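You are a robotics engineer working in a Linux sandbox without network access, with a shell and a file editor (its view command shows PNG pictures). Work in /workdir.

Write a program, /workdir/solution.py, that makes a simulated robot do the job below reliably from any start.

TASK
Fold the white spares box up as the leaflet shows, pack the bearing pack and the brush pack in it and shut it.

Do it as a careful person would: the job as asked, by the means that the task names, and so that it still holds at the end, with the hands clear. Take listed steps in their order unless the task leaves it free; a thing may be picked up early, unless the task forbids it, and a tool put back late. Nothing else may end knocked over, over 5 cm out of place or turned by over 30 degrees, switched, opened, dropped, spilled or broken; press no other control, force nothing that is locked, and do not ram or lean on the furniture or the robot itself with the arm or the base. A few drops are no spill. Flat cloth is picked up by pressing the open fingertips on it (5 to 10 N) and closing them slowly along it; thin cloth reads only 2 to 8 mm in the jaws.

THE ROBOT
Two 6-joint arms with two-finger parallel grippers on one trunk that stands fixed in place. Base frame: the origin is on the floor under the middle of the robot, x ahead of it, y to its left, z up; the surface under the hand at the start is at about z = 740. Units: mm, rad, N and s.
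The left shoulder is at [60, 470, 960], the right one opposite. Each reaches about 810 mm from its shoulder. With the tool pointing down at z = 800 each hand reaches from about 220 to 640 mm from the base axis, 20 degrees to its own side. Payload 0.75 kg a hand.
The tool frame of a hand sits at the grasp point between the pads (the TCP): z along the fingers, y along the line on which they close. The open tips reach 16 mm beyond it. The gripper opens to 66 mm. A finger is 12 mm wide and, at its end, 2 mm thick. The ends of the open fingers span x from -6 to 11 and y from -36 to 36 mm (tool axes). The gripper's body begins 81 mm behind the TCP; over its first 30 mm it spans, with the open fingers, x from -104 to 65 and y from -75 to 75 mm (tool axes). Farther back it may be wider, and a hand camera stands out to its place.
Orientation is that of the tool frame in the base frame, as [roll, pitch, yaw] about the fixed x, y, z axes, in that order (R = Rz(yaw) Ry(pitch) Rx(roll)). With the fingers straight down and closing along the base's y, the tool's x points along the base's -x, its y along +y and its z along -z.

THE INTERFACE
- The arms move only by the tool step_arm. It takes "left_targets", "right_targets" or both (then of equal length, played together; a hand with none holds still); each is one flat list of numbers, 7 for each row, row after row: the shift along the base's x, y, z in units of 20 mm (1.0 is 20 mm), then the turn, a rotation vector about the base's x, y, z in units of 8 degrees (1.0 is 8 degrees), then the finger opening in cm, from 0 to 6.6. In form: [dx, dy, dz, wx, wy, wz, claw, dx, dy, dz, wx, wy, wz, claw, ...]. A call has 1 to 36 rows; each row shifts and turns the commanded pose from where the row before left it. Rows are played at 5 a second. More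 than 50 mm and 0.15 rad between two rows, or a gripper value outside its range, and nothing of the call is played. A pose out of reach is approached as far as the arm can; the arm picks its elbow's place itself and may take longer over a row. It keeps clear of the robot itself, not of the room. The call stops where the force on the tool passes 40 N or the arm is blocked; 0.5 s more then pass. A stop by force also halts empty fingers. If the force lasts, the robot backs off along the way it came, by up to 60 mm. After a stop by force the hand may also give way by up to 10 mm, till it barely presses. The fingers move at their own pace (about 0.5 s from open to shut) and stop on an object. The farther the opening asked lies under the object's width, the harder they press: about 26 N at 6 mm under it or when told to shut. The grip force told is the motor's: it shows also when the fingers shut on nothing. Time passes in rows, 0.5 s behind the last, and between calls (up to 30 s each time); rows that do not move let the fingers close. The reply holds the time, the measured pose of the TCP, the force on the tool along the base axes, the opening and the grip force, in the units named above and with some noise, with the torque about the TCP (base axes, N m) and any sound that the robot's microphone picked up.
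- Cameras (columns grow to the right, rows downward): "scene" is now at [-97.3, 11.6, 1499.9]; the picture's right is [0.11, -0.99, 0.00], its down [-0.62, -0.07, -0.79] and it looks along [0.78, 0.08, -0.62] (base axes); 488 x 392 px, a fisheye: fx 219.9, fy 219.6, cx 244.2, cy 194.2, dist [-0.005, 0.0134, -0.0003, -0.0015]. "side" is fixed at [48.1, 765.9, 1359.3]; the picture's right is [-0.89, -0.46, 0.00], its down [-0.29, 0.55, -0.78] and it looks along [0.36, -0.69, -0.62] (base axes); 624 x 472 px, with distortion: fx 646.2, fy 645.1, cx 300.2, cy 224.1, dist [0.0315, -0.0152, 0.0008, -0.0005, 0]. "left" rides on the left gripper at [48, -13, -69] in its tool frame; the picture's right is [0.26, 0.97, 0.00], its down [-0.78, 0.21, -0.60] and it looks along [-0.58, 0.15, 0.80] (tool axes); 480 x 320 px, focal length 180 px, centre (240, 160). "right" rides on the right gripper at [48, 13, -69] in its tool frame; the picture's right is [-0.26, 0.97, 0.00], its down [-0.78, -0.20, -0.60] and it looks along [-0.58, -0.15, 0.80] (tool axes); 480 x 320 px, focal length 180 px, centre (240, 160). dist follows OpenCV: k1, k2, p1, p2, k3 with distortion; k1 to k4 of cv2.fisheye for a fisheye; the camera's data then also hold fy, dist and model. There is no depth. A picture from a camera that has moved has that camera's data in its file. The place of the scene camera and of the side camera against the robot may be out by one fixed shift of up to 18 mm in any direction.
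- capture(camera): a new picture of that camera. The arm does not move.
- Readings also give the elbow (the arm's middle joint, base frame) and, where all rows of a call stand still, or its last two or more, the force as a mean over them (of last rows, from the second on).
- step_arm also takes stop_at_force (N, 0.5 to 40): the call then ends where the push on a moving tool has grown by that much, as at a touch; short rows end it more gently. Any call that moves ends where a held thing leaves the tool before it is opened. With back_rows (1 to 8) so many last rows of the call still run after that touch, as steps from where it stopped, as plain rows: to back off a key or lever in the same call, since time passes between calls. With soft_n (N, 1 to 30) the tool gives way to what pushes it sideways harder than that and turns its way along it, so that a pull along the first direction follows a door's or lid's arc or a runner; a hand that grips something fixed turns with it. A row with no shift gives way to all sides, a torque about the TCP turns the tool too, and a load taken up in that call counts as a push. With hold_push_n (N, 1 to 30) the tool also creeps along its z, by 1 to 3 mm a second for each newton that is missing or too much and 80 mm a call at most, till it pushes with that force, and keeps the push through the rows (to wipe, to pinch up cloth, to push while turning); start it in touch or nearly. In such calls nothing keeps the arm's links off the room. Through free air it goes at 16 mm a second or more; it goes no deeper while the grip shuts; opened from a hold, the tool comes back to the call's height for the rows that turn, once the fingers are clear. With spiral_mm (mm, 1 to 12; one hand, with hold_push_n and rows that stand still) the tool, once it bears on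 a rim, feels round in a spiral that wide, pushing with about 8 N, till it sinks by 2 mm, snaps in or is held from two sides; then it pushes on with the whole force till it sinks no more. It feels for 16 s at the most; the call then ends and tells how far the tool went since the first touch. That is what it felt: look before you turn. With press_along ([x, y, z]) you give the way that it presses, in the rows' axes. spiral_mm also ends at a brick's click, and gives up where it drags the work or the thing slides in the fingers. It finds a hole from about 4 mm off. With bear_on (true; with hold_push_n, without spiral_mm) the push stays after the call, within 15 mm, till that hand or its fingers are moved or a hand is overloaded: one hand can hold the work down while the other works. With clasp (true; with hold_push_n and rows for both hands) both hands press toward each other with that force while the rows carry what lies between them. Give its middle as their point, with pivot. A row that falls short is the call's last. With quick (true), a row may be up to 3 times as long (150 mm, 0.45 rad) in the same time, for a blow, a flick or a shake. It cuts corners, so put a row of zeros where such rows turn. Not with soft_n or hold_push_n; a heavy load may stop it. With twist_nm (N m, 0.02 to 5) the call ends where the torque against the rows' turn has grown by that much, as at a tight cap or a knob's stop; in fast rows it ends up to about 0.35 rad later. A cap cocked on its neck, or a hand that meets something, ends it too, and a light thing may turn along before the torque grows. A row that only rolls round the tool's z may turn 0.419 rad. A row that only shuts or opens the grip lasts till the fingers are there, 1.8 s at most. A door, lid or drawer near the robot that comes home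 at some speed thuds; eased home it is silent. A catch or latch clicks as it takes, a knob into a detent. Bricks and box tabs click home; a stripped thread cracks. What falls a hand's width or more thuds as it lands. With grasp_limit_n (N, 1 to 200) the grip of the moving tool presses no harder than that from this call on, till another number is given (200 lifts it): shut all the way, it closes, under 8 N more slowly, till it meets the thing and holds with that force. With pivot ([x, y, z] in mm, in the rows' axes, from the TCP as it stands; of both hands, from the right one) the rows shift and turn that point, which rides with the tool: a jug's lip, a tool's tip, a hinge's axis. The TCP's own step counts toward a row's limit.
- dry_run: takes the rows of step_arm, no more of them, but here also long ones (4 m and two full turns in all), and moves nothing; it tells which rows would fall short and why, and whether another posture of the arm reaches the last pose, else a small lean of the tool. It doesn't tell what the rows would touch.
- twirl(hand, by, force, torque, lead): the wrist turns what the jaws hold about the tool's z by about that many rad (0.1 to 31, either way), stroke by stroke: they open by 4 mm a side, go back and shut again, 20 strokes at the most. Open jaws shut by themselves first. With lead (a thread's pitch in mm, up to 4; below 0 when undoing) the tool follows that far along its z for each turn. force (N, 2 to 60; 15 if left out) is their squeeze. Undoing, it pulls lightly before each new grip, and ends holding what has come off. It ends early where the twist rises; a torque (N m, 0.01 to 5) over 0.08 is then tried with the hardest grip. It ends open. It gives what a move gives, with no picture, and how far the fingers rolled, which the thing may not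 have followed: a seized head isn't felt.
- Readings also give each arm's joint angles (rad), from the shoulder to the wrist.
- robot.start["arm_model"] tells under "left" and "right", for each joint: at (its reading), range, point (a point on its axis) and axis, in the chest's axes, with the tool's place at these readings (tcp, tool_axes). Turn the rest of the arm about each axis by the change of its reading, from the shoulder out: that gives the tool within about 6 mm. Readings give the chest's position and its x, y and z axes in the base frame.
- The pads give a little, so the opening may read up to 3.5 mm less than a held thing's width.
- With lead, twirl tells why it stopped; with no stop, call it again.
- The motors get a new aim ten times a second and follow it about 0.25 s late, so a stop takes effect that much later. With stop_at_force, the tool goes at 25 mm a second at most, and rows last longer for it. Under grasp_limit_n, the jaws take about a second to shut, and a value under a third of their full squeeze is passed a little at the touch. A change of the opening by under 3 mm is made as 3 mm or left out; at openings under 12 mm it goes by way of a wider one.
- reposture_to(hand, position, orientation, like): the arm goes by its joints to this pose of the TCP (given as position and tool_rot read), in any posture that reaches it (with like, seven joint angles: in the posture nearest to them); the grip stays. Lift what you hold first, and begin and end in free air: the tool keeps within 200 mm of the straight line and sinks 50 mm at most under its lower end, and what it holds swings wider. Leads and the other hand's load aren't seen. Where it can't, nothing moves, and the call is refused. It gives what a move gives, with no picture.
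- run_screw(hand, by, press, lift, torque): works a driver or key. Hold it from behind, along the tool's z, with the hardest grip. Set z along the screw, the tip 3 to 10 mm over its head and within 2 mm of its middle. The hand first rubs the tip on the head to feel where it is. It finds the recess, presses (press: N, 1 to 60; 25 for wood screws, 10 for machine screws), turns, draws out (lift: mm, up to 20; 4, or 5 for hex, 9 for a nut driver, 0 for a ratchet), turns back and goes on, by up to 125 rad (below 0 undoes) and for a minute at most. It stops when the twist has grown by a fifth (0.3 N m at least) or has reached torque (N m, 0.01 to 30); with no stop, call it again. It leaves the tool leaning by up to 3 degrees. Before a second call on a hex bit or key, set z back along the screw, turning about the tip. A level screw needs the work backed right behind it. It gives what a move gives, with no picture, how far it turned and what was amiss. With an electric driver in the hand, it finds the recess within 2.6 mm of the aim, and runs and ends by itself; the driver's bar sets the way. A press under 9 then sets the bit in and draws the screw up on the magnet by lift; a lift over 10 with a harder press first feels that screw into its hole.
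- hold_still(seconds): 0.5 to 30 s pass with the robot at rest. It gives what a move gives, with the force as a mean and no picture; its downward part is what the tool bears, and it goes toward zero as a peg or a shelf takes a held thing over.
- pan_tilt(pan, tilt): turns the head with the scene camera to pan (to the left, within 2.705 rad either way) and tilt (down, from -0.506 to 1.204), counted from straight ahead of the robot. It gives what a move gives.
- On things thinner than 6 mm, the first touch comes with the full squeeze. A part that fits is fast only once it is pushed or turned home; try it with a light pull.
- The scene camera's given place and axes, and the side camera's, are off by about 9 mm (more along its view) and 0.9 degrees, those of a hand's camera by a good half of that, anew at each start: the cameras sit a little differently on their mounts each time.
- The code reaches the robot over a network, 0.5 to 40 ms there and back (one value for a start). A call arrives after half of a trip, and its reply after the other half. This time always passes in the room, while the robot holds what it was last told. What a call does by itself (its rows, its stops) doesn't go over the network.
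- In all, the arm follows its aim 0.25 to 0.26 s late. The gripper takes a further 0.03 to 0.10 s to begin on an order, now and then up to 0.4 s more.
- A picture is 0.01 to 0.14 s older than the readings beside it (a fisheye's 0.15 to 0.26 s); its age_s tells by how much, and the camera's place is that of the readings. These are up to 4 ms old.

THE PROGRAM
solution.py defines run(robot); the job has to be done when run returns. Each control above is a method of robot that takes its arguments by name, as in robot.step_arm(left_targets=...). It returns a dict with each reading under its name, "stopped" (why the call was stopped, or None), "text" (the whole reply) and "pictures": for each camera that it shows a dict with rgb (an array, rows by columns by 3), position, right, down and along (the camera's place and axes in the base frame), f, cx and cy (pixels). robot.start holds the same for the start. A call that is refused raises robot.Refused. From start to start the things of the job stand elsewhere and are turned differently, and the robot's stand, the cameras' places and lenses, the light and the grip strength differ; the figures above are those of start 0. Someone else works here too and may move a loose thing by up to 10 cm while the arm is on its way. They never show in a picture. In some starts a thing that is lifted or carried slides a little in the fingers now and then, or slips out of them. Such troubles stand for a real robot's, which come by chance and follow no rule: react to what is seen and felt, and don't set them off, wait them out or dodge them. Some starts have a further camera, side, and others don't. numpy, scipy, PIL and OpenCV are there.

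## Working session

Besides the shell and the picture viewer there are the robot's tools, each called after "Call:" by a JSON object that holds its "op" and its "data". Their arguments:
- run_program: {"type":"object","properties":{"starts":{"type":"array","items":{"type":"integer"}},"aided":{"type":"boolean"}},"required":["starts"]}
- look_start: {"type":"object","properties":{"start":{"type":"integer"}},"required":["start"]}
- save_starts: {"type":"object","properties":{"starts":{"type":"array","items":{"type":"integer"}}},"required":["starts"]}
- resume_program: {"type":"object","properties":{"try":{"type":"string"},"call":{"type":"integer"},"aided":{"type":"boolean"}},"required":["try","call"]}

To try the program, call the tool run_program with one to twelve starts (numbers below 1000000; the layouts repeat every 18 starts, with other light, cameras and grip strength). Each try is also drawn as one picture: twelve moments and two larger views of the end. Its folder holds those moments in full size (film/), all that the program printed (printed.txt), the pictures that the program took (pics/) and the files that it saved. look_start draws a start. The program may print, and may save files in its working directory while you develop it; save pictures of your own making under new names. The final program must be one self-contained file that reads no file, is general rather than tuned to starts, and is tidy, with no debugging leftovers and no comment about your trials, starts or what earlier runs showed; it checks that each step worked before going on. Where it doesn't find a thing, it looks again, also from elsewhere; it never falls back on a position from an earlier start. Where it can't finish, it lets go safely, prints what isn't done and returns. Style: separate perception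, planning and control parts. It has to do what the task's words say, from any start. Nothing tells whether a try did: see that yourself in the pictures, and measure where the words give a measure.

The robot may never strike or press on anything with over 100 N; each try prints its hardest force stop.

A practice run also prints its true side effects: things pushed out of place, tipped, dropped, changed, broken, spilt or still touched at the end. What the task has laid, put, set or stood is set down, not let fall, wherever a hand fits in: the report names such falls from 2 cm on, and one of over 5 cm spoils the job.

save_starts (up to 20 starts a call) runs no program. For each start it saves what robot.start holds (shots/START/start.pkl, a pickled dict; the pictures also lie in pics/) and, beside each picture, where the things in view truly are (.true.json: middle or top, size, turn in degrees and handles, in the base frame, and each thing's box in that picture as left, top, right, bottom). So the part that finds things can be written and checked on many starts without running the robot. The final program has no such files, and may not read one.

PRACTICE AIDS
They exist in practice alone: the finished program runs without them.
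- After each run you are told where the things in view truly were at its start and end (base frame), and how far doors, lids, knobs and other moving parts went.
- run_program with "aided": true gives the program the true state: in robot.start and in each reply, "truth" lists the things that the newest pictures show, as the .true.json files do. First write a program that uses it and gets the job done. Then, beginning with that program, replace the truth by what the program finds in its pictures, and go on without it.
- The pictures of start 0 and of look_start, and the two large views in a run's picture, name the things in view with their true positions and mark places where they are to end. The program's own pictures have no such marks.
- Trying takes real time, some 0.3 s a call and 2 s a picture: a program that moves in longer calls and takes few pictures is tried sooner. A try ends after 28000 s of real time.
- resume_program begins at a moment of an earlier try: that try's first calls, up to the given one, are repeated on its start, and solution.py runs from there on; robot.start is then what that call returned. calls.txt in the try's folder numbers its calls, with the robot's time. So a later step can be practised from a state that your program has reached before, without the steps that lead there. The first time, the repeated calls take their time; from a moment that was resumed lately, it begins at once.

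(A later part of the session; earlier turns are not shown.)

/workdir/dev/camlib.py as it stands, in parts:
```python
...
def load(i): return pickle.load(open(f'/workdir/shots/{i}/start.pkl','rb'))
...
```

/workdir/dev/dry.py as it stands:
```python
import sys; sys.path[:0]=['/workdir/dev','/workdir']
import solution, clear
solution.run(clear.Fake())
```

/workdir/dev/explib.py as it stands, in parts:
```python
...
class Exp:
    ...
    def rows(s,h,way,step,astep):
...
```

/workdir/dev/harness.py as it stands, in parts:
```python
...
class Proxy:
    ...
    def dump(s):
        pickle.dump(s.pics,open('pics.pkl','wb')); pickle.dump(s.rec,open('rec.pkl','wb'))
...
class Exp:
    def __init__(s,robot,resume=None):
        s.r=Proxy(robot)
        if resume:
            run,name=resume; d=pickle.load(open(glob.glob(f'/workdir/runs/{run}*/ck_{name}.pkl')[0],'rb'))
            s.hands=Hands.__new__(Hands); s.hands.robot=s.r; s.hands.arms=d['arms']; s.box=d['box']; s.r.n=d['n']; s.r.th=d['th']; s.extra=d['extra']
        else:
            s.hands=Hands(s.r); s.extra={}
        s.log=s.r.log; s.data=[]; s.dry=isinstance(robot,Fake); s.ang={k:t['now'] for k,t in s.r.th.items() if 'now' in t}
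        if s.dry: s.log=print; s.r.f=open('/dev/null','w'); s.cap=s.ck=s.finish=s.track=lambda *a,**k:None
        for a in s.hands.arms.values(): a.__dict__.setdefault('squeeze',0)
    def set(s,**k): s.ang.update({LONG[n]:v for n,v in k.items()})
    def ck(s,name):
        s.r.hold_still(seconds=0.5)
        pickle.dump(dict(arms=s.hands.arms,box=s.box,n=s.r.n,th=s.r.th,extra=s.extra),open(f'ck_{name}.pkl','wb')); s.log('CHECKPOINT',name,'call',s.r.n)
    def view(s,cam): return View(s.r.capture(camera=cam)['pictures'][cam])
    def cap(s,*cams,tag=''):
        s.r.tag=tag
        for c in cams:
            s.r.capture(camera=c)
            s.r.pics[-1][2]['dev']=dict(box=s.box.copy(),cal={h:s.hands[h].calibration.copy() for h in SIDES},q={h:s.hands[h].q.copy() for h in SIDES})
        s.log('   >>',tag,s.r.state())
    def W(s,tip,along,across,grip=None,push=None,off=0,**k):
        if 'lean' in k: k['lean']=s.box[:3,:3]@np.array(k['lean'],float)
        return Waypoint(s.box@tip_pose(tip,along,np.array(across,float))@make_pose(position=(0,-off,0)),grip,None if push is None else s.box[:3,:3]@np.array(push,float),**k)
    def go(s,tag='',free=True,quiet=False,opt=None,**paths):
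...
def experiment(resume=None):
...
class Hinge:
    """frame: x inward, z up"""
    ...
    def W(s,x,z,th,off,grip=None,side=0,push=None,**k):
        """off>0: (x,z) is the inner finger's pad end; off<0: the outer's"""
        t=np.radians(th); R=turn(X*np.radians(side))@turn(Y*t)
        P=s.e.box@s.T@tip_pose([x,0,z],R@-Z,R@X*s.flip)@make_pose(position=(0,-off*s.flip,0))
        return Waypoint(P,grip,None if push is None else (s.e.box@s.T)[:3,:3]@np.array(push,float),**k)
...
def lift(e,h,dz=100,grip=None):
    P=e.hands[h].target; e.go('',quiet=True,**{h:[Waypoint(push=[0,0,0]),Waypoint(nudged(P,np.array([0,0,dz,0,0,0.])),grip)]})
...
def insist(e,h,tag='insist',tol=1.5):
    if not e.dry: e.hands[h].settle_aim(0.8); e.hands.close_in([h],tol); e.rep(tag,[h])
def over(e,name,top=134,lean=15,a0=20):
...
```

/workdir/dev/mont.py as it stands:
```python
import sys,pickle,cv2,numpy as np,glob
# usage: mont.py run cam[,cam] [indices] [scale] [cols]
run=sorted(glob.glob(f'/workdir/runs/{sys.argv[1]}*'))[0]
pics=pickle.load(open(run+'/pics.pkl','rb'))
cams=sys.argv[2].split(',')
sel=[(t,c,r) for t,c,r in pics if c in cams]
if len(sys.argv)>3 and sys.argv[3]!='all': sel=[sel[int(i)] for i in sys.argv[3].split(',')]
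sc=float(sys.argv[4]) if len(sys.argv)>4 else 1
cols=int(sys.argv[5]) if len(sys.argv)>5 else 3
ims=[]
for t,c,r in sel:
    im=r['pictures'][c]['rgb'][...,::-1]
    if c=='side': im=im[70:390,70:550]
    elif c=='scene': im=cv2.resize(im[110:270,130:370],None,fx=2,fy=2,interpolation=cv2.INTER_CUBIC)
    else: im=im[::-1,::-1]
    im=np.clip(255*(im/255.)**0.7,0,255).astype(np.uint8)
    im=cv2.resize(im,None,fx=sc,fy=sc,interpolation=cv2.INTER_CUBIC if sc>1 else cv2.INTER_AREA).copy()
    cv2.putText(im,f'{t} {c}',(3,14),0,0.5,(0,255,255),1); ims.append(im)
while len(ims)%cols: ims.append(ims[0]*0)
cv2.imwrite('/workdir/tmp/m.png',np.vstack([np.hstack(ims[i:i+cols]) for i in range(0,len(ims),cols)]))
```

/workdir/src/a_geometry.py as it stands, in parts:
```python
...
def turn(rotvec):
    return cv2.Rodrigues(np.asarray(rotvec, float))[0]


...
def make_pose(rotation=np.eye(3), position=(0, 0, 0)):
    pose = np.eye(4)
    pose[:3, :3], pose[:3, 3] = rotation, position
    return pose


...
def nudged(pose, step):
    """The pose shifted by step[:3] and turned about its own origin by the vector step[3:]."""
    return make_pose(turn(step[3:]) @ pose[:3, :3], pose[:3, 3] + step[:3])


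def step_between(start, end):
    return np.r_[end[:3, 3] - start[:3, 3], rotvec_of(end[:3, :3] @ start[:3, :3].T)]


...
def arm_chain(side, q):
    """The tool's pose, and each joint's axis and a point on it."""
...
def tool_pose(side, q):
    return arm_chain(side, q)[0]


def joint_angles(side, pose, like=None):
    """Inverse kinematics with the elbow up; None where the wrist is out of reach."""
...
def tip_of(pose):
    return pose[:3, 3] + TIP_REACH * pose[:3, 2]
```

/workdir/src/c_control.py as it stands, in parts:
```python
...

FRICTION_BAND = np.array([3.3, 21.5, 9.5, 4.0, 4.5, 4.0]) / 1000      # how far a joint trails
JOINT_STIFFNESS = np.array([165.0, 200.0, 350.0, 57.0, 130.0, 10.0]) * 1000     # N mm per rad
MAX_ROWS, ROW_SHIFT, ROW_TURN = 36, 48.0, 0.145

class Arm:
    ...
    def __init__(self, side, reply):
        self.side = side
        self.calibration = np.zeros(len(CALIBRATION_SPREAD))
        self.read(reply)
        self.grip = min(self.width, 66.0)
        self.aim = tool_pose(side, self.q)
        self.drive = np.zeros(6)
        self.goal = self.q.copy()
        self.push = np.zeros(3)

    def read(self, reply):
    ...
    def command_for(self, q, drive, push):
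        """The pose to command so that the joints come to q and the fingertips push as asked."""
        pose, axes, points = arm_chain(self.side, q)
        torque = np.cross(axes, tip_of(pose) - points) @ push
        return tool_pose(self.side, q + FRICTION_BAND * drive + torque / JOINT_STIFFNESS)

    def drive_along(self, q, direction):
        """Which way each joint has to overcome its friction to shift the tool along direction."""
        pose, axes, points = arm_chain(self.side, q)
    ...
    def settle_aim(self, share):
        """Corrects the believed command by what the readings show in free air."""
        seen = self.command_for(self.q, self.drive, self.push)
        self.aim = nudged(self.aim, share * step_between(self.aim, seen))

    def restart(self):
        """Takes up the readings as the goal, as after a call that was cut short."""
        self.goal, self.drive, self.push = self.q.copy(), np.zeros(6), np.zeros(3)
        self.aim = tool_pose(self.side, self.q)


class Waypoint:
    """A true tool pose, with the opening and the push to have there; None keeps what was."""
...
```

Call:
{"op": "resume_program", "data": {"try": "runs/019_start7", "call": 132, "aided": true}}

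```text
start 7: the program ran to its end; ended at 461 s after 108 calls; force stops 0; side effects: spares box is still touched; picture: runs/021_start7/film.png
truly, at the start (base frame, mm): white spares box middle [476.0, 82.0, 741.0], turned 12.0 degrees; bearing pack middle [326.0, -228.0, 748.0], turned 3.0 degrees; white spares box inside top [475.0, 83.0, 743.0], turned 12.0 degrees; brush pack middle [459.0, -205.0, 748.0], turned 6.0 degrees; white spares box left front ear middle [392.0, -46.0, 741.0], turned to -0.0 degrees (shut 90.0, open 0.0); white spares box left back ear middle [346.0, 164.0, 741.0], turned to 0.0 degrees (shut 90.0, open 0.0); white spares box inner wall middle [512.0, -85.0, 741.0], turned to -0.0 degrees (shut 90.0, open 0.0); white spares box left side middle [369.0, 59.0, 741.0], turned to -0.0 degrees (shut 90.0, open 0.0); white spares box wall top middle [506.0, -55.0, 741.0], turned to -0.0 degrees (shut 90.0, open 0.0); white spares box front wall middle [499.0, -25.0, 741.0], turned to -0.0 degrees (shut 90.0, open 0.0); white spares box left lid wing middle [334.0, 273.0, 741.0], turned to 0.0 degrees (shut 90.0, open 0.0); white spares box back wall middle [453.0, 189.0, 741.0], turned to -0.0 degrees (shut 90.0, open 0.0); white spares box lid middle [430.0, 290.0, 741.0], turned to 0.0 degrees (shut 90.0, open 0.0); white spares box right front ear middle [605.0, 0.0, 741.0], turned to -0.0 degrees (shut 90.0, open 0.0); white spares box right back ear middle [559.0, 210.0, 741.0], turned to 0.0 degrees (shut 90.0, open 0.0); white spares box right side middle [582.0, 105.0, 741.0], turned to -0.0 degrees (shut 90.0, open 0.0)
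truly, at the end (base frame, mm): white spares box middle [405.0, 32.0, 741.0], turned 1.0 degrees; bearing pack middle [311.0, -375.0, 748.0], turned 0.0 degrees; white spares box inside top [405.0, 34.0, 743.0], turned 1.0 degrees; brush pack middle [452.0, -373.0, 748.0], turned 0.0 degrees; white spares box back wall middle [404.0, 141.0, 742.0], turned to 0.3 degrees (shut 90.0, open 0.0); white spares box right back ear middle [461.0, 111.0, 774.0], turned to 89.6 degrees (shut 90.0, open 0.0); white spares box inner wall middle [406.0, -74.0, 813.0], turned to 69.1 degrees (shut 90.0, open 0.0); white spares box left back ear middle [346.0, 110.0, 774.0], turned to 88.9 degrees (shut 90.0, open 0.0); white spares box wall top middle [406.0, -86.0, 787.0], turned to 1.4 degrees (shut 90.0, open 0.0); white spares box front wall middle [406.0, -67.0, 763.0], turned to 51.1 degrees (shut 90.0, open 0.0); white spares box left front ear middle [348.0, -47.0, 774.0], turned to 88.8 degrees (shut 90.0, open 0.0); white spares box right side middle [491.0, 33.0, 769.0], turned to 79.8 degrees (shut 90.0, open 0.0); white spares box right front ear middle [463.0, -46.0, 774.0], turned to 88.5 degrees (shut 90.0, open 0.0); white spares box left side middle [318.0, 31.0, 769.0], turned to 79.4 degrees (shut 90.0, open 0.0); white spares box lid middle [402.0, 245.0, 742.0], turned to -0.3 degrees (shut 90.0, open 0.0); white spares box right lid wing middle [501.0, 250.0, 742.0], turned to 0.6 degrees (shut 90.0, open 0.0)
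truly, parts that move: white spares box left front ear turns from 90 (shut) to 0 (open) degrees: -0 at the start, -0.7 to 150.8 on the way, 88.8 at the end; white spares box left back ear turns from 90 (shut) to 0 (open) degrees: 0 at the start, -0.4 to 150 on the way, 88.9 at the end; white spares box inner wall turns from 90 (shut) to 0 (open) degrees: -0 at the start, -0 to 124.4 on the way, 69.1 at the end; white spares box left side turns from 90 (shut) to 0 (open) degrees: -0 at the start, -0 to 89.9 on the way, 79.4 at the end; white spares box wall top turns from 90 (shut) to 0 (open) degrees: -0 at the start, -0.1 to 13 on the way, 1.4 at the end; white spares box front wall turns from 90 (shut) to 0 (open) degrees: -0 at the start, -0.2 to 91.6 on the way, 51.1 at the end; white spares box left lid wing turns from 90 (shut) to 0 (open) degrees: 0 at the start, 0 to 0.1 on the way, 0.1 at the end; white spares box back wall turns from 90 (shut) to 0 (open) degrees: -0 at the start, -1.6 to 1.3 on the way, 0.3 at the end
```

```bash
cd /workdir && grep -E "roll|back:|CHECK" runs/021_start7/log.txt | head -3; tail -32 runs/021_start7/log.txt | sed -e 's/LF=[0-9]* LB=[0-9]* //; s/RF=[0-9]* RB=[0-9]* //' | grep -v '>>'; python3 dev/mont.py 021 side,left all 0.8 4
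```

```text
#139 roll: r tip[   1.2 -156.5   24.6] lag[ 1.2 -0.2 -0.1] F[-9.2 -8.9 24.5] w55.4/5N |  I=42 L=79 T=12 R=79
#141 back: r tip[   1.5 -170.5    4.1] lag[ 1.5 -0.6 -0.4] F[4.6 4.3 7.1] w66.1/0N |  I=22 L=79 R=79
#155 back: r tip[-40.4 -77.9  35. ] lag[ 2.9 -1.  -2. ] F[ 5.6  5.7 -2.8] w1.7/33N |  LF=93 I=22 L=88 R=79
#194    Tz [-0.28, 0.01, 0.15] dq [ -7.7  40.7 -83.4  34.6  90.7 -36.7]
#195 turn150: l tip[66.5 47.9 38.1] lag[3.2 4.2 2.2] F[-9.7 12.6  3.7] w1.7/33N |  I=22 L=79 T=1 F=2 B=-2 R=84 RW=1
#195    Tz [-0.37, -0.01, -0.02] dq [   3.6   80.6 -164.4   16.1  151.7  -12.7]
#197 back: l tip[48.3 78.6 39.2] lag[5.  1.7 2.2] F[ 9.4 -5.8 -0.5] w2.0/33N |  I=22 L=79 T=1 F=1 B=-2 R=84 RW=1
#198 open: l tip[47.7 78.6 39. ] lag[4.4 1.7 2. ] F[ 4.8 -4.1 -1.8] w23.5/0N |  I=22 L=79 T=1 R=80 RW=1
#199 up: l tip[ 51.7  75.5 107.9] lag[ 4.7 -1.4  0.9] F[-0.6 -0.5 -2.4] w23.5/0N |  I=22 L=79 T=1 R=80 RW=1
#205 hold: l tip[ 1.  60.6  4.5] lag[ 1.   0.6 -0.5] F[-3.3  7.5 22.5] w0.0/26N |  I=22 L=79 T=1 R=80 RW=1
#206 CHECKPOINT front call 206
#208 h: r tip[  -1.9 -207.2    7. ] lag[-1.9 -0.2 -1. ] F[-3.8 -2.7  1.2] w0.0/25N |  I=22 L=79 T=1 R=80 RW=1
#209 a0: r tip[  -0.1 -194.4    3.6] lag[-0.1 -0.4 -1.9] F[-3.2 -2.7  2.2] w0.0/26N |  I=22 L=79 T=1 R=80 RW=1
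#210 a: r tip[   1.8 -181.    39.8] lag[ 1.8 -1.  -0.7] F[ 1.3 -0.5 -2.5] w0.0/26N |  I=32 L=79 T=5 F=8 R=80 RW=1
#211 b: r tip[   2.1 -156.8   65.8] lag[ 2.1 -0.8 -3.7] F[-1.9 -1.9 -3.7] w0.0/26N |  I=43 L=79 T=11 F=19 R=80 RW=1
#212 c: r tip[   4.  -126.4   81.6] lag[ 4.  -3.4 -5.9] F[-4.9 -7.2  0.9] w0.0/26N |  I=53 L=79 T=13 F=34 R=80 RW=1
#214 d: r tip[  4.7 -93.9  85.9] lag[ 4.7 -3.9 -4.6] F[-5.2 -6.8  2.1] w0.0/26N |  I=65 L=79 T=13 F=52 R=80 RW=1
#215 e: r tip[  4.9 -68.9  76.2] lag[ 4.9 -2.9 -5.3] F[-5.5 -9.6  2.1] w0.0/25N |  I=80 L=79 T=13 F=64 R=80 RW=1
#217 insist: r tip[  0.7 -65.6  81.7] lag[0.7 0.4 0.2] F[7.9 7.8 0.5] w0.0/26N |  I=75 L=79 T=10 F=67 R=80 RW=1
#220 open: r tip[ -1.  -86.2  81.5] lag[-1.   2.8  3. ] F[6.5 6.5 0.5] w61.3/0N |  I=77 L=79 T=9 F=71 R=80 RW=1
#221 f: r tip[ -0.8 -79.5  65.5] lag[-0.8  4.5  5. ] F[-4.4 -4.7  4.9] w61.6/0N |  I=93 L=80 T=10 F=73 R=80 RW=1
#224 g: r tip[ -1.1 -64.6  58. ] lag[-1.1  9.4 13.5] F[-1.9 -2.2  9.9] w52.1/2N |  I=93 L=83 T=10 F=83 R=82 RW=1
#225 h: r tip[ -0.9 -62.2  55.5] lag[-0.9  7.8 23. ] F[-10.7 -14.1  21.1] w38.6/10N |  I=94 L=83 T=7 F=92 R=81 RW=1
#228 i: r tip[ -0.4 -63.6  55.2] lag[-0.4  8.4 30.7] F[-6.7 -9.5 32.6] w36.1/24N |  I=100 L=83 T=3 F=91 R=81 RW=1
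#229 j: r tip[ -0.2 -66.1  55. ] lag[-0.2  9.9 34.5] F[-5.7 -6.4 21.7] w30.8/32N |  I=105 L=84 F=91 R=82 RW=1
#232 k: r tip[  2.2 -74.4  54.5] lag[ 2.2  3.6 34. ] F[ -6.3 -11.   23.8] w14.0/33N |  I=124 L=85 T=3 F=90 R=84 RW=1
#235 rel: r tip[  1.9 -71.4  43.8] lag[ 1.9  6.6 23.3] F[1.6 2.6 3.9] w40.3/0N |  I=118 L=84 T=7 F=90 R=84 RW=1
#240 CHECKPOINT rolled call 240
```

View /workdir/tmp/m.png

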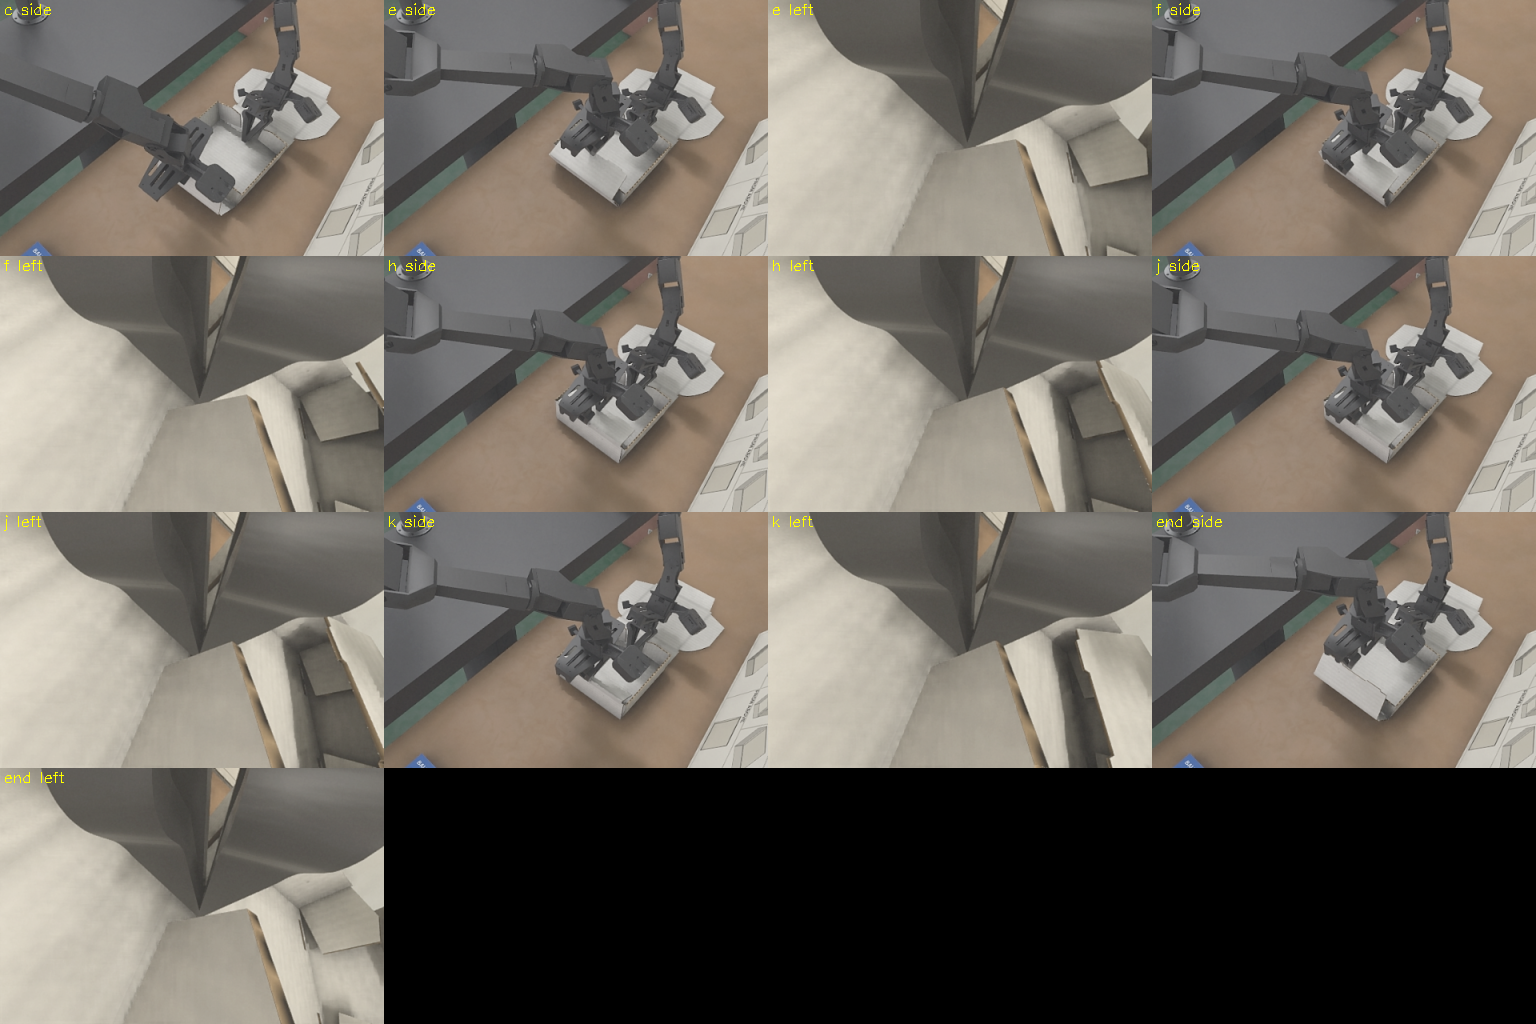

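```bash
cd /workdir && tail -20 runs/021_start7/log.txt | cut -c1-190; python3 - <<'EOF'
import pickle,cv2,numpy as np
pics=pickle.load(open('runs/021_start7/pics.pkl','rb'))
ims=[]
for t,c,r in pics:
    if c=='side' and t in('f','h','j','k'):
        im=r['pictures'][c]['rgb'][190:340,240:440,::-1]; im=np.clip(255*(im/255.)**0.7,0,255).astype(np.uint8)
        ims.append(cv2.resize(im,None,fx=3,fy=3,interpolation=cv2.INTER_CUBIC))
cv2.imwrite('tmp/m.png',np.vstack([np.hstack(ims[:2]),np.hstack(ims[2:])]))
EOF
```

```text
#212 c: r tip[   4.  -126.4   81.6] lag[ 4.  -3.4 -5.9] F[-4.9 -7.2  0.9] w0.0/26N |  LF=89 LB=89 I=53 L=79 T=13 F=34 RF=89 RB=90 R=80 RW=1
#213    >> c box [403.0, 31.0, 741.0] yaw 0.0 tilt 0 | LF=89 LB=89 I=53 L=79 T=13 F=34 RF=89 RB=90 R=80 RW=1
#214 d: r tip[  4.7 -93.9  85.9] lag[ 4.7 -3.9 -4.6] F[-5.2 -6.8  2.1] w0.0/26N |  LF=89 LB=89 I=65 L=79 T=13 F=52 RF=89 RB=90 R=80 RW=1
#215 e: r tip[  4.9 -68.9  76.2] lag[ 4.9 -2.9 -5.3] F[-5.5 -9.6  2.1] w0.0/25N |  LF=89 LB=89 I=80 L=79 T=13 F=64 RF=89 RB=90 R=80 RW=1
#217 insist: r tip[  0.7 -65.6  81.7] lag[0.7 0.4 0.2] F[7.9 7.8 0.5] w0.0/26N |  LF=89 LB=89 I=75 L=79 T=10 F=67 RF=89 RB=90 R=80 RW=1
#219    >> e box [403.0, 31.0, 741.0] yaw 0.0 tilt 0 | LF=89 LB=89 I=75 L=79 T=10 F=67 RF=89 RB=90 R=80 RW=1
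#220 open: r tip[ -1.  -86.2  81.5] lag[-1.   2.8  3. ] F[6.5 6.5 0.5] w61.3/0N |  LF=89 LB=89 I=77 L=79 T=9 F=71 RF=89 RB=90 R=80 RW=1
#221 f: r tip[ -0.8 -79.5  65.5] lag[-0.8  4.5  5. ] F[-4.4 -4.7  4.9] w61.6/0N |  LF=95 LB=89 I=93 L=80 T=10 F=73 RF=91 RB=90 R=80 RW=1
#223    >> f box [403.0, 31.0, 741.0] yaw 0.0 tilt 0 | LF=95 LB=89 I=93 L=80 T=10 F=73 RF=92 RB=90 R=80 RW=1
#224 g: r tip[ -1.1 -64.6  58. ] lag[-1.1  9.4 13.5] F[-1.9 -2.2  9.9] w52.1/2N |  LF=109 LB=89 I=93 L=83 T=10 F=83 RF=106 RB=90 R=82 RW=1
#225 h: r tip[ -0.9 -62.2  55.5] lag[-0.9  7.8 23. ] F[-10.7 -14.1  21.1] w38.6/10N |  LF=105 LB=89 I=94 L=83 T=7 F=92 RF=99 RB=90 R=81 RW=1
#227    >> h box [403.0, 31.0, 741.0] yaw 0.0 tilt 0 | LF=105 LB=89 I=94 L=83 T=7 F=92 RF=99 RB=90 R=81 RW=1
#228 i: r tip[ -0.4 -63.6  55.2] lag[-0.4  8.4 30.7] F[-6.7 -9.5 32.6] w36.1/24N |  LF=104 LB=89 I=100 L=83 T=3 F=91 RF=97 RB=90 R=81 RW=1
#229 j: r tip[ -0.2 -66.1  55. ] lag[-0.2  9.9 34.5] F[-5.7 -6.4 21.7] w30.8/32N |  LF=102 LB=89 I=105 L=84 F=91 RF=96 RB=90 R=82 RW=1
#231    >> j box [403.0, 31.0, 741.0] yaw 0.0 tilt 0 | LF=102 LB=89 I=105 L=84 F=91 RF=96 RB=90 R=82 RW=1
#232 k: r tip[  2.2 -74.4  54.5] lag[ 2.2  3.6 34. ] F[ -6.3 -11.   23.8] w14.0/33N |  LF=91 LB=89 I=124 L=85 T=3 F=90 RF=90 RB=90 R=84 RW=1
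#234    >> k box [405.0, 32.0, 741.0] yaw 1.0 tilt 0 | LF=91 LB=89 I=124 L=85 T=3 F=90 RF=90 RB=90 R=84 RW=1
#235 rel: r tip[  1.9 -71.4  43.8] lag[ 1.9  6.6 23.3] F[1.6 2.6 3.9] w40.3/0N |  LF=90 LB=89 I=118 L=84 T=7 F=90 RF=90 RB=90 R=84 RW=1
#239    >> end box [405.0, 32.0, 741.0] yaw 1.0 tilt 0 | LF=89 LB=89 I=69 L=79 T=1 F=51 RF=88 RB=90 R=80 RW=1
#240 CHECKPOINT rolled call 240
```

View /workdir/tmp/m.png

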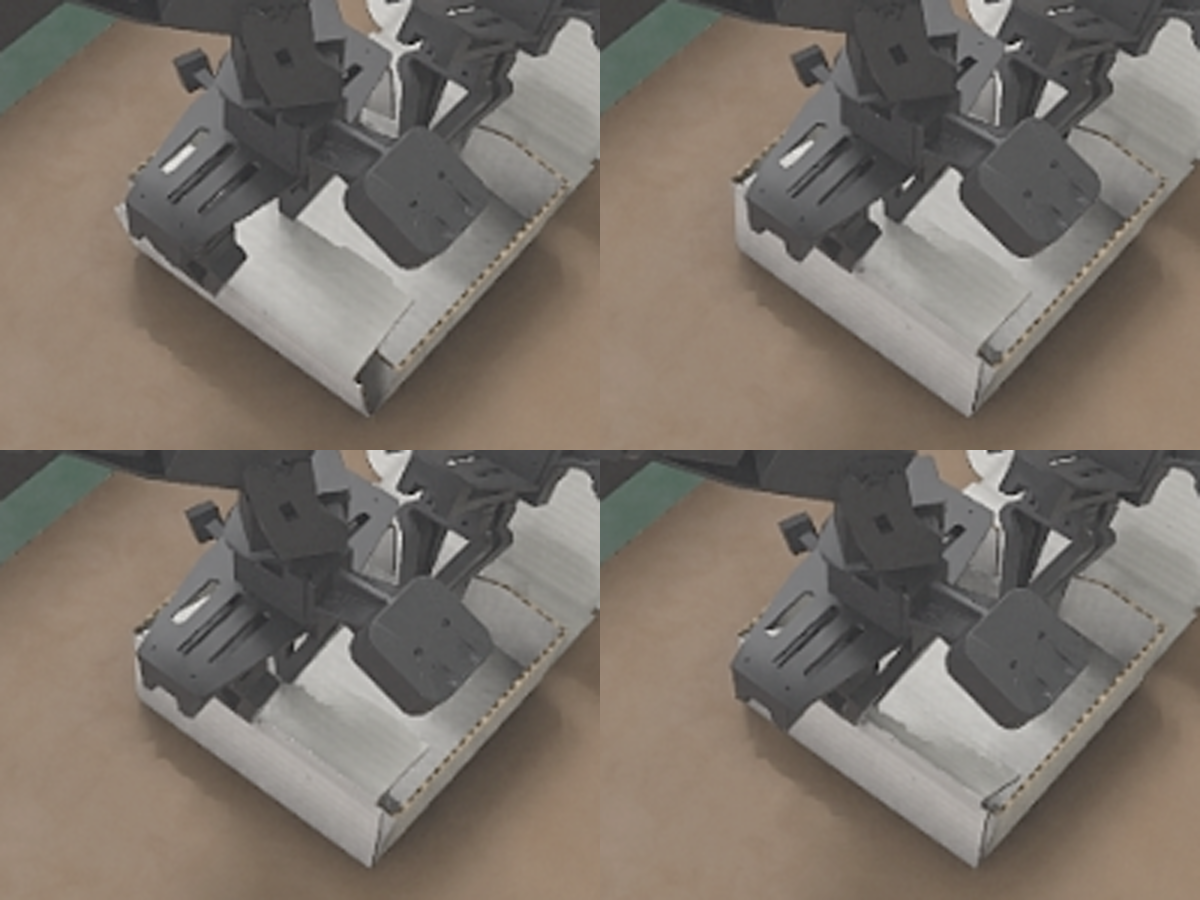

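```bash
cd /workdir && for r in 007 015 018 019 021; do echo $r; head -3 runs/${r}_start7/solution.py | tail -1; ls runs/${r}_start7/*.pkl; done; cat > tmp/sag.py <<'EOF'
import sys; sys.path.insert(0,'/workdir/dev')
from harness import *
def chain_of(parts):
    rec=[];data=[]
    for run,upto in parts:
        d=glob.glob(f'/workdir/runs/{run}*')[0]
        rec+=[x for x in pickle.load(open(d+'/rec.pkl','rb')) if x[0]<=upto]
        try: data+=[x for x in pickle.load(open(d+'/data.pkl','rb')) if x[0]<=upto]
        except Exception as ex: print(run,ex)
    return rec,data
if __name__=='__main__':
    for r in ('007','015','018','019','021'):
        rec,data=chain_of([(r,999)]); print(r,rec[0][0],rec[-1][0],len(data),[x[0] for x in rec if x[3].get('stopped')])
EOF
python3 tmp/sag.py; grep CHECKP runs/0{07,15,18,19}*/log.txt
```

```text
007
@experiment()
runs/007_start7/ck_cal.pkl
runs/007_start7/data.pkl
runs/007_start7/pics.pkl
runs/007_start7/rec.pkl
015
@experiment(('014','flat'))
runs/015_start7/ck_flat.pkl
runs/015_start7/data.pkl
runs/015_start7/pics.pkl
runs/015_start7/rec.pkl
018
@experiment(('015','flat'))
runs/018_start7/ck_ears.pkl
runs/018_start7/ck_sides.pkl
runs/018_start7/data.pkl
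runs/018_start7/pics.pkl
runs/018_start7/rec.pkl
019
@experiment(('018','sides'))
runs/019_start7/ck_ears.pkl
runs/019_start7/ck_sides.pkl
runs/019_start7/data.pkl
runs/019_start7/pics.pkl
runs/019_start7/rec.pkl
021
@experiment(('019','sides'))
runs/021_start7/ck_front.pkl
runs/021_start7/ck_rolled.pkl
runs/021_start7/data.pkl
runs/021_start7/pics.pkl
runs/021_start7/rec.pkl
007 1 82 48 []
015 43 79 29 []
018 50 137 74 []
019 93 195 89 []
021 133 240 85 []
runs/007_start7/log.txt:#34 CHECKPOINT cal call 34
runs/015_start7/log.txt:#49 CHECKPOINT flat call 49
runs/018_start7/log.txt:#92 CHECKPOINT sides call 92
runs/018_start7/log.txt:#137 CHECKPOINT ears call 137
runs/019_start7/log.txt:#132 CHECKPOINT sides call 132
runs/019_start7/log.txt:#195 CHECKPOINT ears call 195
```

```bash
cd /workdir && head -3 runs/014_start7/solution.py | tail -1; grep CHECKP runs/014*/log.txt; cat > tmp/sag2.py <<'EOF'
import sys; sys.path.insert(0,'/workdir/tmp')
from sag import *
np.set_printoptions(suppress=True,precision=1,linewidth=200)
rec,data=chain_of([('007',34),('014',42),('015',49),('018',92),('019',132),('021',240)])
print(len(rec),[ (a[0],b[0]) for a,b in zip(rec,rec[1:]) if b[0]<=a[0]])
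st=pickle.load(open('/workdir/shots/7/start.pkl','rb'))
D={(d[0],d[2]):d for d in data}
out={}
for h in SIDES:
    a=Arm(h,st); aim=a.aim.copy(); rows=[]
    for n,name,k,r in rec:
        if name!='step_arm' or h+'_targets' not in k: continue
        for row in np.reshape(k[h+'_targets'],(-1,7)): aim=nudged(aim,np.r_[row[:3]*20,row[3:6]*np.radians(8)])
        a.read(r); d=D.get((n,h))
        if d is None or not d[3]: continue
        if np.abs(d[7]).max()>0: continue
        rows.append((n,d[1],aim.copy(),a.q.copy(),d[6],d[8],d[4]))
    out[h]=rows
    print(h,len(rows))
    for n,tag,aim,q,drive,bel,goal in rows[::3]:
        qc=joint_angles(h,aim,q)
        print(n,tag,'bel-aim',step_between(aim,bel)*[1,1,1,1e3,1e3,1e3],'res',None if qc is None else (qc-q-FRICTION_BAND*drive)*1000,'q',q)
pickle.dump(out,open('tmp/sagdata.pkl','wb'))
EOF
python3 tmp/sag2.py
```

```text
@experiment(('007','cal'))
#42 CHECKPOINT flat call 42
209 []
left 53
36 h bel-aim [-2.9  5.9 -4.5  3.2 34.   0.5] res [-13.6 -11.1  -4.1  19.6 -21.3 -17.5] q [-0.7  0.8  1.1 -0.1  1.3  0.7]
41 up bel-aim [-4.   4.6 -6.1 12.1 36.9 -9.8] res [ -8.8 -14.3   7.2  19.  -26.  -23.7] q [-0.7  0.6  1.5 -0.1  1.1  0.8]
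45 h bel-aim [-7.3  9.6 -8.7 13.7 47.4  2.5] res [-13.7 -10.5 -18.8  24.  -19.9 -23.5] q [-0.7  0.8  1.4 -0.1  1.   0.7]
51 h2 bel-aim [-6.   5.1 -1.6  8.9 32.7 -5.2] res [ -4.5   2.7 -12.3  32.5 -17.6 -34.2] q [-1.   0.5  1.9 -0.1  0.8  0.4]
58 h1 bel-aim [-5.   5.1 -6.9  7.4 40.9 -0.2] res [ -9.4 -15.5  -2.4  18.2 -24.4  -9.8] q [-0.6  0.8  1.  -0.2  1.3  0.9]
65  bel-aim [ -3.6   5.7 -10.3   4.   46.1   2.6] res [-12.7 -23.7  10.   22.8 -26.3 -13.2] q [-0.6  0.8  1.  -0.1  1.3  0.8]
72 h2 bel-aim [-5.7  7.2 -0.8  7.1 33.5 -8.9] res [-13.    7.8 -17.9  45.6 -28.3 -57.1] q [-0.9  0.4  2.1 -0.5  0.4  0.9]
78 h2 bel-aim [-7.9  6.1 -6.1 -0.6 43.2 -2.5] res [-11.6  -4.3 -17.2  24.6 -25.1 -21.3] q [-0.5  0.8  1.4 -0.4  0.8  1.1]
86 h bel-aim [-6.   7.1 -3.2  9.7 30.5 -1.9] res [ -5.9   2.8 -21.   23.1  -9.8 -24. ] q [-0.9  0.5  1.8 -0.1  0.8  0.5]
111  bel-aim [ -2.5   3.5   3.3 -16.1  -0.1  -0.1] res [-18.5  18.    2.1  11.7 -14.4 -20. ] q [-0.3 -0.4  2.1 -0.1  1.4 -0.3]
123  bel-aim [-1.2  5.7 -7.9  7.8 39.6 -6.2] res [-13.2 -21.8   9.8  16.6 -36.6 -10.9] q [-0.6  0.7  1.2 -0.5  1.   1.1]
130 open bel-aim [-4.3  6.6 -6.3 17.3 32.6 -3.8] res [ -7.6  -7.7 -10.8  21.1 -16.1 -20.1] q [-1.   0.8  1.3 -0.1  1.1  0.5]
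144 hover-hold bel-aim [-4.9  4.  -3.5  0.  11.7  1.3] res [ -2.2   4.6 -27.   16.4   5.6 -13.6] q [-0.7  0.5  1.7 -0.6  0.6 -0.4]
168  bel-aim [-6.9  3.3 -6.3 -0.1 13.7  1.3] res [  1.1   3.7 -30.1  26.   12.4 -20.2] q [-0.7  0.4  1.7 -0.6  0.6 -0.4]
174 open bel-aim [-5.3  6.5 -3.9 14.4 29.4  1.6] res [ -5.1   0.9 -15.5  18.8 -14.4 -11.4] q [-0.9  0.6  1.6 -0.1  0.9  0.6]
181 h bel-aim [-3.6  6.  -1.6 33.4 -0.6  0.7] res [  7.9   0.1  -8.2 -33.  -18.6  34. ] q [-0.9  0.5  1.9 -0.1  0.8 -2.5]
191 h bel-aim [-6.9  4.8 -7.4  2.4 47.5 -1.6] res [ -9.6 -12.2  -8.1  26.7 -25.  -20.9] q [-0.6  0.8  1.2 -0.2  1.2  1. ]
203  bel-aim [-4.2  4.9 -3.2  1.7  8.3 10.6] res [ -4.1   7.5 -30.   28.1   8.5 -24. ] q [-0.6  0.6  1.8 -1.1  0.6  0.2]
right 42
67 hover-hold bel-aim [-4.  -3.7 -8.9 -5.9  8.8 -7.8] res [ -0.5  -6.7 -29.6 -18.1  20.   14.8] q [0.8 0.7 1.5 0.8 0.7 0.2]
83  bel-aim [ -2.9  -1.9 -10.8  -9.6   9.3  -7. ] res [ -3.3 -12.6 -13.4  -8.8  16.4   4.2] q [0.8 0.7 1.4 0.7 0.7 0.2]
94 h bel-aim [-6.2 -4.6 -6.9 -5.7 10.1  0.9] res [  0.7   1.2 -33.    0.   19.5   1.7] q [ 0.6  0.7  1.5 -0.   1.   0.6]
98 to bel-aim [-4.  -2.7 -2.7 -1.2  6.9  6.2] res [  5.    2.8 -13.6  -1.7   5.   13.2] q [ 0.3  0.5  1.9 -0.   0.8  0.3]
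103 h bel-aim [-4.3 -3.9 -1.3 -7.4  2.3  0.7] res [ -3.4   4.9 -19.    6.5   4.9  -6.8] q [ 0.7  0.4  2.1 -0.   0.7  0.8]
107 to bel-aim [-4.3 -1.3  3.6  5.3 -0.7  8.1] res [  2.2  28.4 -15.5 -11.9  -9.9  21.8] q [ 0.4  0.1  2.4 -0.   0.6  0.4]
113  bel-aim [-5.2 -3.6 -7.7 -8.1  7.7 -7.1] res [ -4.3  -5.2 -23.2 -32.   14.2  26.9] q [ 0.7  0.7  1.7  1.2  0.5 -0.3]
125  bel-aim [-1.   0.4  1.7  8.4 -6.5 -4.8] res [ 3.8 11.   2.8 -8.4 -1.2  2.2] q [ 0.3 -0.3  2.1 -0.   1.4  0.3]
136 h3 bel-aim [ -9.1  -4.9  -7.8 -12.8  17.2   4.9] res [ -4.2  -5.  -28.8  -0.7   9.4   3.5] q [0.7 0.6 1.7 0.  0.8 0.7]
148 h bel-aim [ -2.2  -2.5  -2.9 -32.1   1.7   1.3] res [ -9.7 -16.3   6.9  22.5 -25.8 -19. ] q [ 0.9  0.4  1.8 -0.1  1.   2.6]
158 h bel-aim [-3.1 -2.4 -9.  -3.1 32.1 -6.5] res [  7.3 -26.   12.4 -19.9 -22.7   2.2] q [ 0.6  0.9  0.9  0.   1.5 -0.9]
169  bel-aim [ 0.1  0.3  1.7 11.9 -7.2  3.1] res [  6.3   9.2   6.5 -10.9  -0.9  12. ] q [ 0.3 -0.4  2.1 -0.   1.4  0.3]
178  bel-aim [ -8.2  -6.8  -9.2 -16.2  16.8  -1.3] res [ -1.8  -4.5 -30.9  -9.5   9.4   9. ] q [0.7 0.7 1.7 0.7 0.5 0.2]
207 h bel-aim [-3.8 -2.9 -1.9 -2.6  9.4 -4.1] res [  4.4   0.3 -15.   -2.6   0.    1.8] q [ 0.4  0.5  2.   1.   0.7 -0.3]
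```

```bash
cd /workdir && cat > tmp/sag3.py <<'EOF'
import sys; sys.path.insert(0,'/workdir/dev')
from harness import *
np.set_printoptions(suppress=True,precision=2,linewidth=200)
out=pickle.load(open('tmp/sagdata.pkl','rb'))
def grav(h,q,p):
    pose,axes,pts=arm_chain(h,q)
    g=-Z
    def tq(point,upto): t=np.cross(axes,point-pts)@g; t[upto:]=0; return t
    t=p[0]*tq(pts[2],2)+p[1]*tq(pts[3],3)
    for k in range(3): t+=p[2+k]*(tq(pts[3]+100*pose[:3,k],6)-tq(pts[3],6))
    return t/JOINT_STIFFNESS
def res(x,h,mode):
    R=[]
    for n,tag,aim,q,drive,bel,goal in out[h]:
        A=make_pose(aim[:3,:3]@turn(x[3:6]/1000),aim[:3,3]+x[:3])
        qc=joint_angles(h,A,q)
        if qc is None: R.append(np.zeros(6)); continue
        r=qc-q-FRICTION_BAND*drive*(1+x[11:17])
        if mode: r=r+grav(h,q,x[6:11])
        pose,axes,pts=arm_chain(h,q); J=np.vstack([np.cross(axes,tip_of(pose)-pts).T,axes.T*100])
        R.append(J@r)
    return np.array(R)
for h in SIDES:
    for mode in (0,1):
        f=least_squares(lambda x:np.r_[res(x,h,mode).ravel(),x[:6]*0.01,x[6:11]*0.05,x[11:]*1],np.zeros(17),loss='soft_l1')
        r=res(f.x,h,mode); print(h,mode,f.x[:6],f.x[6:11],f.x[11:],'rms',r.std(0),'max',abs(r).max(0))
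EOF
python3 tmp/sag3.py
```

```text
left 0 [-4.62  5.47 -5.12 30.69 11.31 -3.76] [ 0. -0.  0. -0. -0.] [-0.28 -0.12 -0.04 -0.84  1.11  0.06] rms [1.65 1.62 3.55 1.53 0.88 0.58] max [ 5.78  6.04 10.49  4.29  2.94  1.62]
left 1 [ -1.23   1.81   8.28  18.28 -11.01   1.6 ] [ 7.67  6.41 -0.97  0.46  5.51] [-0.52 -0.02 -0.11 -0.44  0.21 -0.22] rms [1.24 1.19 1.28 0.34 0.39 0.35] max [3.79 4.   3.19 0.86 1.62 0.89]
right 0 [-3.42 -2.67 -4.28  2.51  2.29  1.51] [-0. -0. -0.  0.  0.] [ 0.12 -0.3   0.2  -0.08  0.98 -0.06] rms [2.05 1.7  4.26 1.01 1.01 0.57] max [5.54 3.94 9.99 3.87 4.   1.11]
right 1 [  0.07   0.46   7.78 -14.65 -16.14  -0.03] [ 7.84  7.29 -0.16  1.96  2.39] [-0.15 -0.12 -0.1  -0.19  0.23 -0.37] rms [1.15 1.23 1.29 0.39 0.34 0.32] max [3.4  2.69 2.82 0.87 0.84 0.71]
```

```bash
cd /workdir && cat > tmp/sag4.py <<'EOF'
import sys; sys.path.insert(0,'/workdir/dev')
from harness import *
np.set_printoptions(suppress=True,precision=2,linewidth=200)
out=pickle.load(open('tmp/sagdata.pkl','rb'))
def feats(h,q):
    pose,axes,pts=arm_chain(h,q); g=-Z
    def tq(point): return np.cross(axes,point-pts)@g
    return tq(pts[2]),tq(pts[3]),[tq(pts[3]+100*pose[:3,k])-tq(pts[3]) for k in range(3)]
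def sag(h,q,p):
    e,w,(hx,hy,hz)=feats(h,q)
    s=np.zeros(6)
    hand=p[0]*hz+p[1]*hx
    s[1]=(p[2]*e[1]+p[3]*w[1]+hand[1])/JOINT_STIFFNESS[1]
    s[2]=(p[4]*w[2]+p[5]*hand[2]/max(p[0],1e-3))/JOINT_STIFFNESS[2]
    s[3]=p[6]*hand[3]/JOINT_STIFFNESS[3]; s[4]=p[7]*hand[4]/JOINT_STIFFNESS[4]; s[5]=hand[5]/JOINT_STIFFNESS[5]
    return s
def sag2(h,q,p):
    e,w,(hx,hy,hz)=feats(h,q); e[2:]=0; w[3:]=0
    return (p[0]*e+p[1]*w+p[2]*hz+p[3]*hx)/JOINT_STIFFNESS
def res(x,fn,joint=False):
    R=[]
    for i,h in enumerate(SIDES):
      o=x[6*i:6*i+6]
      for n,tag,aim,q,drive,bel,goal in out[h]:
        qc=joint_angles(h,make_pose(aim[:3,:3]@turn(o[3:]/1000),aim[:3,3]+o[:3]),q)
        if qc is None: R.append(np.zeros(6)); continue
        r=qc-q-x[12:18]/1000*drive+fn(h,q,x[18:])
        pose,axes,pts=arm_chain(h,q); J=np.vstack([np.cross(axes,tip_of(pose)-pts).T,axes.T*100])
        R.append(r*1000 if joint else J@r)
    return np.array(R)
for fn,p0 in ((sag2,[7,7,3,0]),(sag,[3,0,7,7,7,3,1,1])):
    x0=np.r_[np.zeros(12),FRICTION_BAND*1000,p0]
    f=least_squares(lambda x:np.r_[res(x,fn).ravel(),(x-x0)*0.03],x0,loss='soft_l1')
    r=res(f.x,fn); print(f.x[:12],'\n',f.x[12:18],f.x[18:],'rms',r.std(0),'max',abs(r).max(0),'joint rms',res(f.x,fn,True).std(0))
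EOF
python3 tmp/sag4.py
```

```text
[ -1.26   1.79   8.57  18.47 -10.86   0.79  -0.09  -0.29   6.88 -11.71 -15.48  -1.22] 
 [ 1.97 20.3   8.53  2.72  5.7   2.76] [ 8.69  6.37  4.87 -0.54] rms [1.22 1.24 1.41 0.37 0.36 0.35] max [3.7  3.8  3.38 0.86 1.48 0.94] joint rms [3.01 3.67 5.88 5.06 4.73 5.7 ]
[ -1.09   1.75   8.49  17.9  -11.35   0.6   -0.    -0.24   6.8  -11.87 -16.03  -0.89] 
 [ 2.03 20.29  8.6   2.91  5.85  2.93] [ 2.92 -0.32  9.23  6.11  6.38  5.18  1.34  5.76] rms [1.21 1.24 1.4  0.36 0.35 0.35] max [3.75 3.81 3.33 0.85 1.48 0.98] joint rms [2.98 3.64 5.86 5.02 4.81 5.74]
```

```bash
cd /workdir && python3 - <<'EOF'
import re
s=open('src/c_control.py').read()
s=s.replace("FRICTION_BAND = np.array([3.3, 21.5, 9.5, 4.0, 4.5, 4.0]) / 1000 ","FRICTION_BAND = np.array([2.5, 20.5, 9.0, 3.0, 5.0, 3.0]) / 1000 ")
s=s.replace("MAX_ROWS, ROW_SHIFT","ELBOW_LOAD, WRIST_LOAD, HAND_MOMENT = 8.7, 6.4, 490.0      # weight that the motors don't make up for\nMAX_ROWS, ROW_SHIFT")
s=s.replace("""        torque = np.cross(axes, tip_of(pose) - points) @ push
""","""        torque = np.cross(axes, tip_of(pose) - points) @ push
        levers = ELBOW_LOAD * (points[2] - np.vstack([points[:2], [points[2]] * 4])) \\
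            + WRIST_LOAD * (points[3] - points) + HAND_MOMENT * pose[:3, 2]
        torque += np.cross(axes, levers) @ Z
""")
s=s.replace("""        self.aim = tool_pose(side, self.q)
        self.drive = np.zeros(6)
        self.goal = self.q.copy()
        self.push = np.zeros(3)
""","""        self.restart()
""")
s=s.replace("        self.aim = tool_pose(self.side, self.q)\n","        self.aim = self.command_for(self.q, self.drive, self.push)\n")
s=s.replace("settle_aim(0.8)","settle_aim(0.6)")
open('src/c_control.py','w').write(s)
s=open('dev/harness.py').read()
s=s.replace("        for a in s.hands.arms.values(): a.__dict__.setdefault('squeeze',0)\n","""        for a in s.hands.arms.values():
            a.__dict__.setdefault('squeeze',0)
            if 'sag' not in s.extra: a.aim=a.command_for(a.goal,a.drive,a.push)
        s.extra['sag']=1
""")
open('dev/harness.py','w').write(s)
EOF
cat >> dev/harness.py <<'EOF'
def two(e,inner,outer,flip=1,u=0,**k):
    """both pads' ends given in the box's (v,z) plane; inner is the +v one"""
    a,b=np.array(inner,float),np.array(outer,float); d=a-b; w=np.linalg.norm(d); th=-np.degrees(np.arctan2(d[1],d[0]))
    return Hinge(e,'O',-u,flip).W(a[0],a[1]+2.5,th,w/2,w,**k)
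EOF
cat > solution.py <<'EOF'
import sys; sys.path.insert(0,'/workdir/dev')
from harness import *
@experiment(('021','front'))
def run(e):
    O=Hinge(e,'O',0,1); G=lambda t,p,free=False,**k:e.go(t,free=free,right=p,**k)
    G('h',O.W(-215,90,-36,0,0,by_joints=True),True); G('h',O.W(-215,40,-36,0),True); G('h',O.W(-207,8,-36,0),True)
    P=lambda v,z,th,w=0,**k:O.W(v,z+2.5,th,w/2,w,speed=6,**k)
    G('a',[P(-194,3,-36),P(-189,20,-36),P(-180,38,-33)])
    G('b',P(-156,52,-33)); G('c',P(-130,50,-33)); G('d',P(-105,46,-33)); G('s1',P(-84,46,-33)); e.r.hold_still(seconds=4)
    G('s2',P(-84,78,-33)); G('s3',P(-68,76,-33)); e.cap('side',tag='s3')
    T=lambda a,b,**k:two(e,a,b,speed=4,**k)
    G('s4',T((-54,68),(-88,46),rows=8)); G('s5',T((-48,53),(-83,41))); e.cap('side',tag='s5'); G('s6',T((-50,38),(-83,33)))
    G('s7',T((-58,26),(-83,26))); e.cap('side',tag='s7'); G('s8',T((-68,20),(-83,20)))
    G('k',[T((-77,20),(-79,20)),Waypoint(grip=0),Waypoint(rows=4)],opt=dict(grasp_limit_n=200)); e.cap('side','left',tag='k')
    G('rel',T((-58,22),(-98,22),rows=5)); lift(e,'right',90); e.cap('side','left','right',tag='end'); e.ck('rolled')
EOF
python3 dev/dry.py; sed -n 1,60p src/c_control.py | grep -n -A8 "def command_for"
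```

```text
50:    def command_for(self, q, drive, push):
51-        """The pose to command so that the joints come to q and the fingertips push as asked."""
52-        pose, axes, points = arm_chain(self.side, q)
53-        torque = np.cross(axes, tip_of(pose) - points) @ push
54-        levers = ELBOW_LOAD * (points[2] - np.vstack([points[:2], [points[2]] * 4])) \
55-            + WRIST_LOAD * (points[3] - points) + HAND_MOMENT * pose[:3, 2]
56-        torque += np.cross(axes, levers) @ Z
57-        return tool_pose(self.side, q + FRICTION_BAND * drive + torque / JOINT_STIFFNESS)
58-
```

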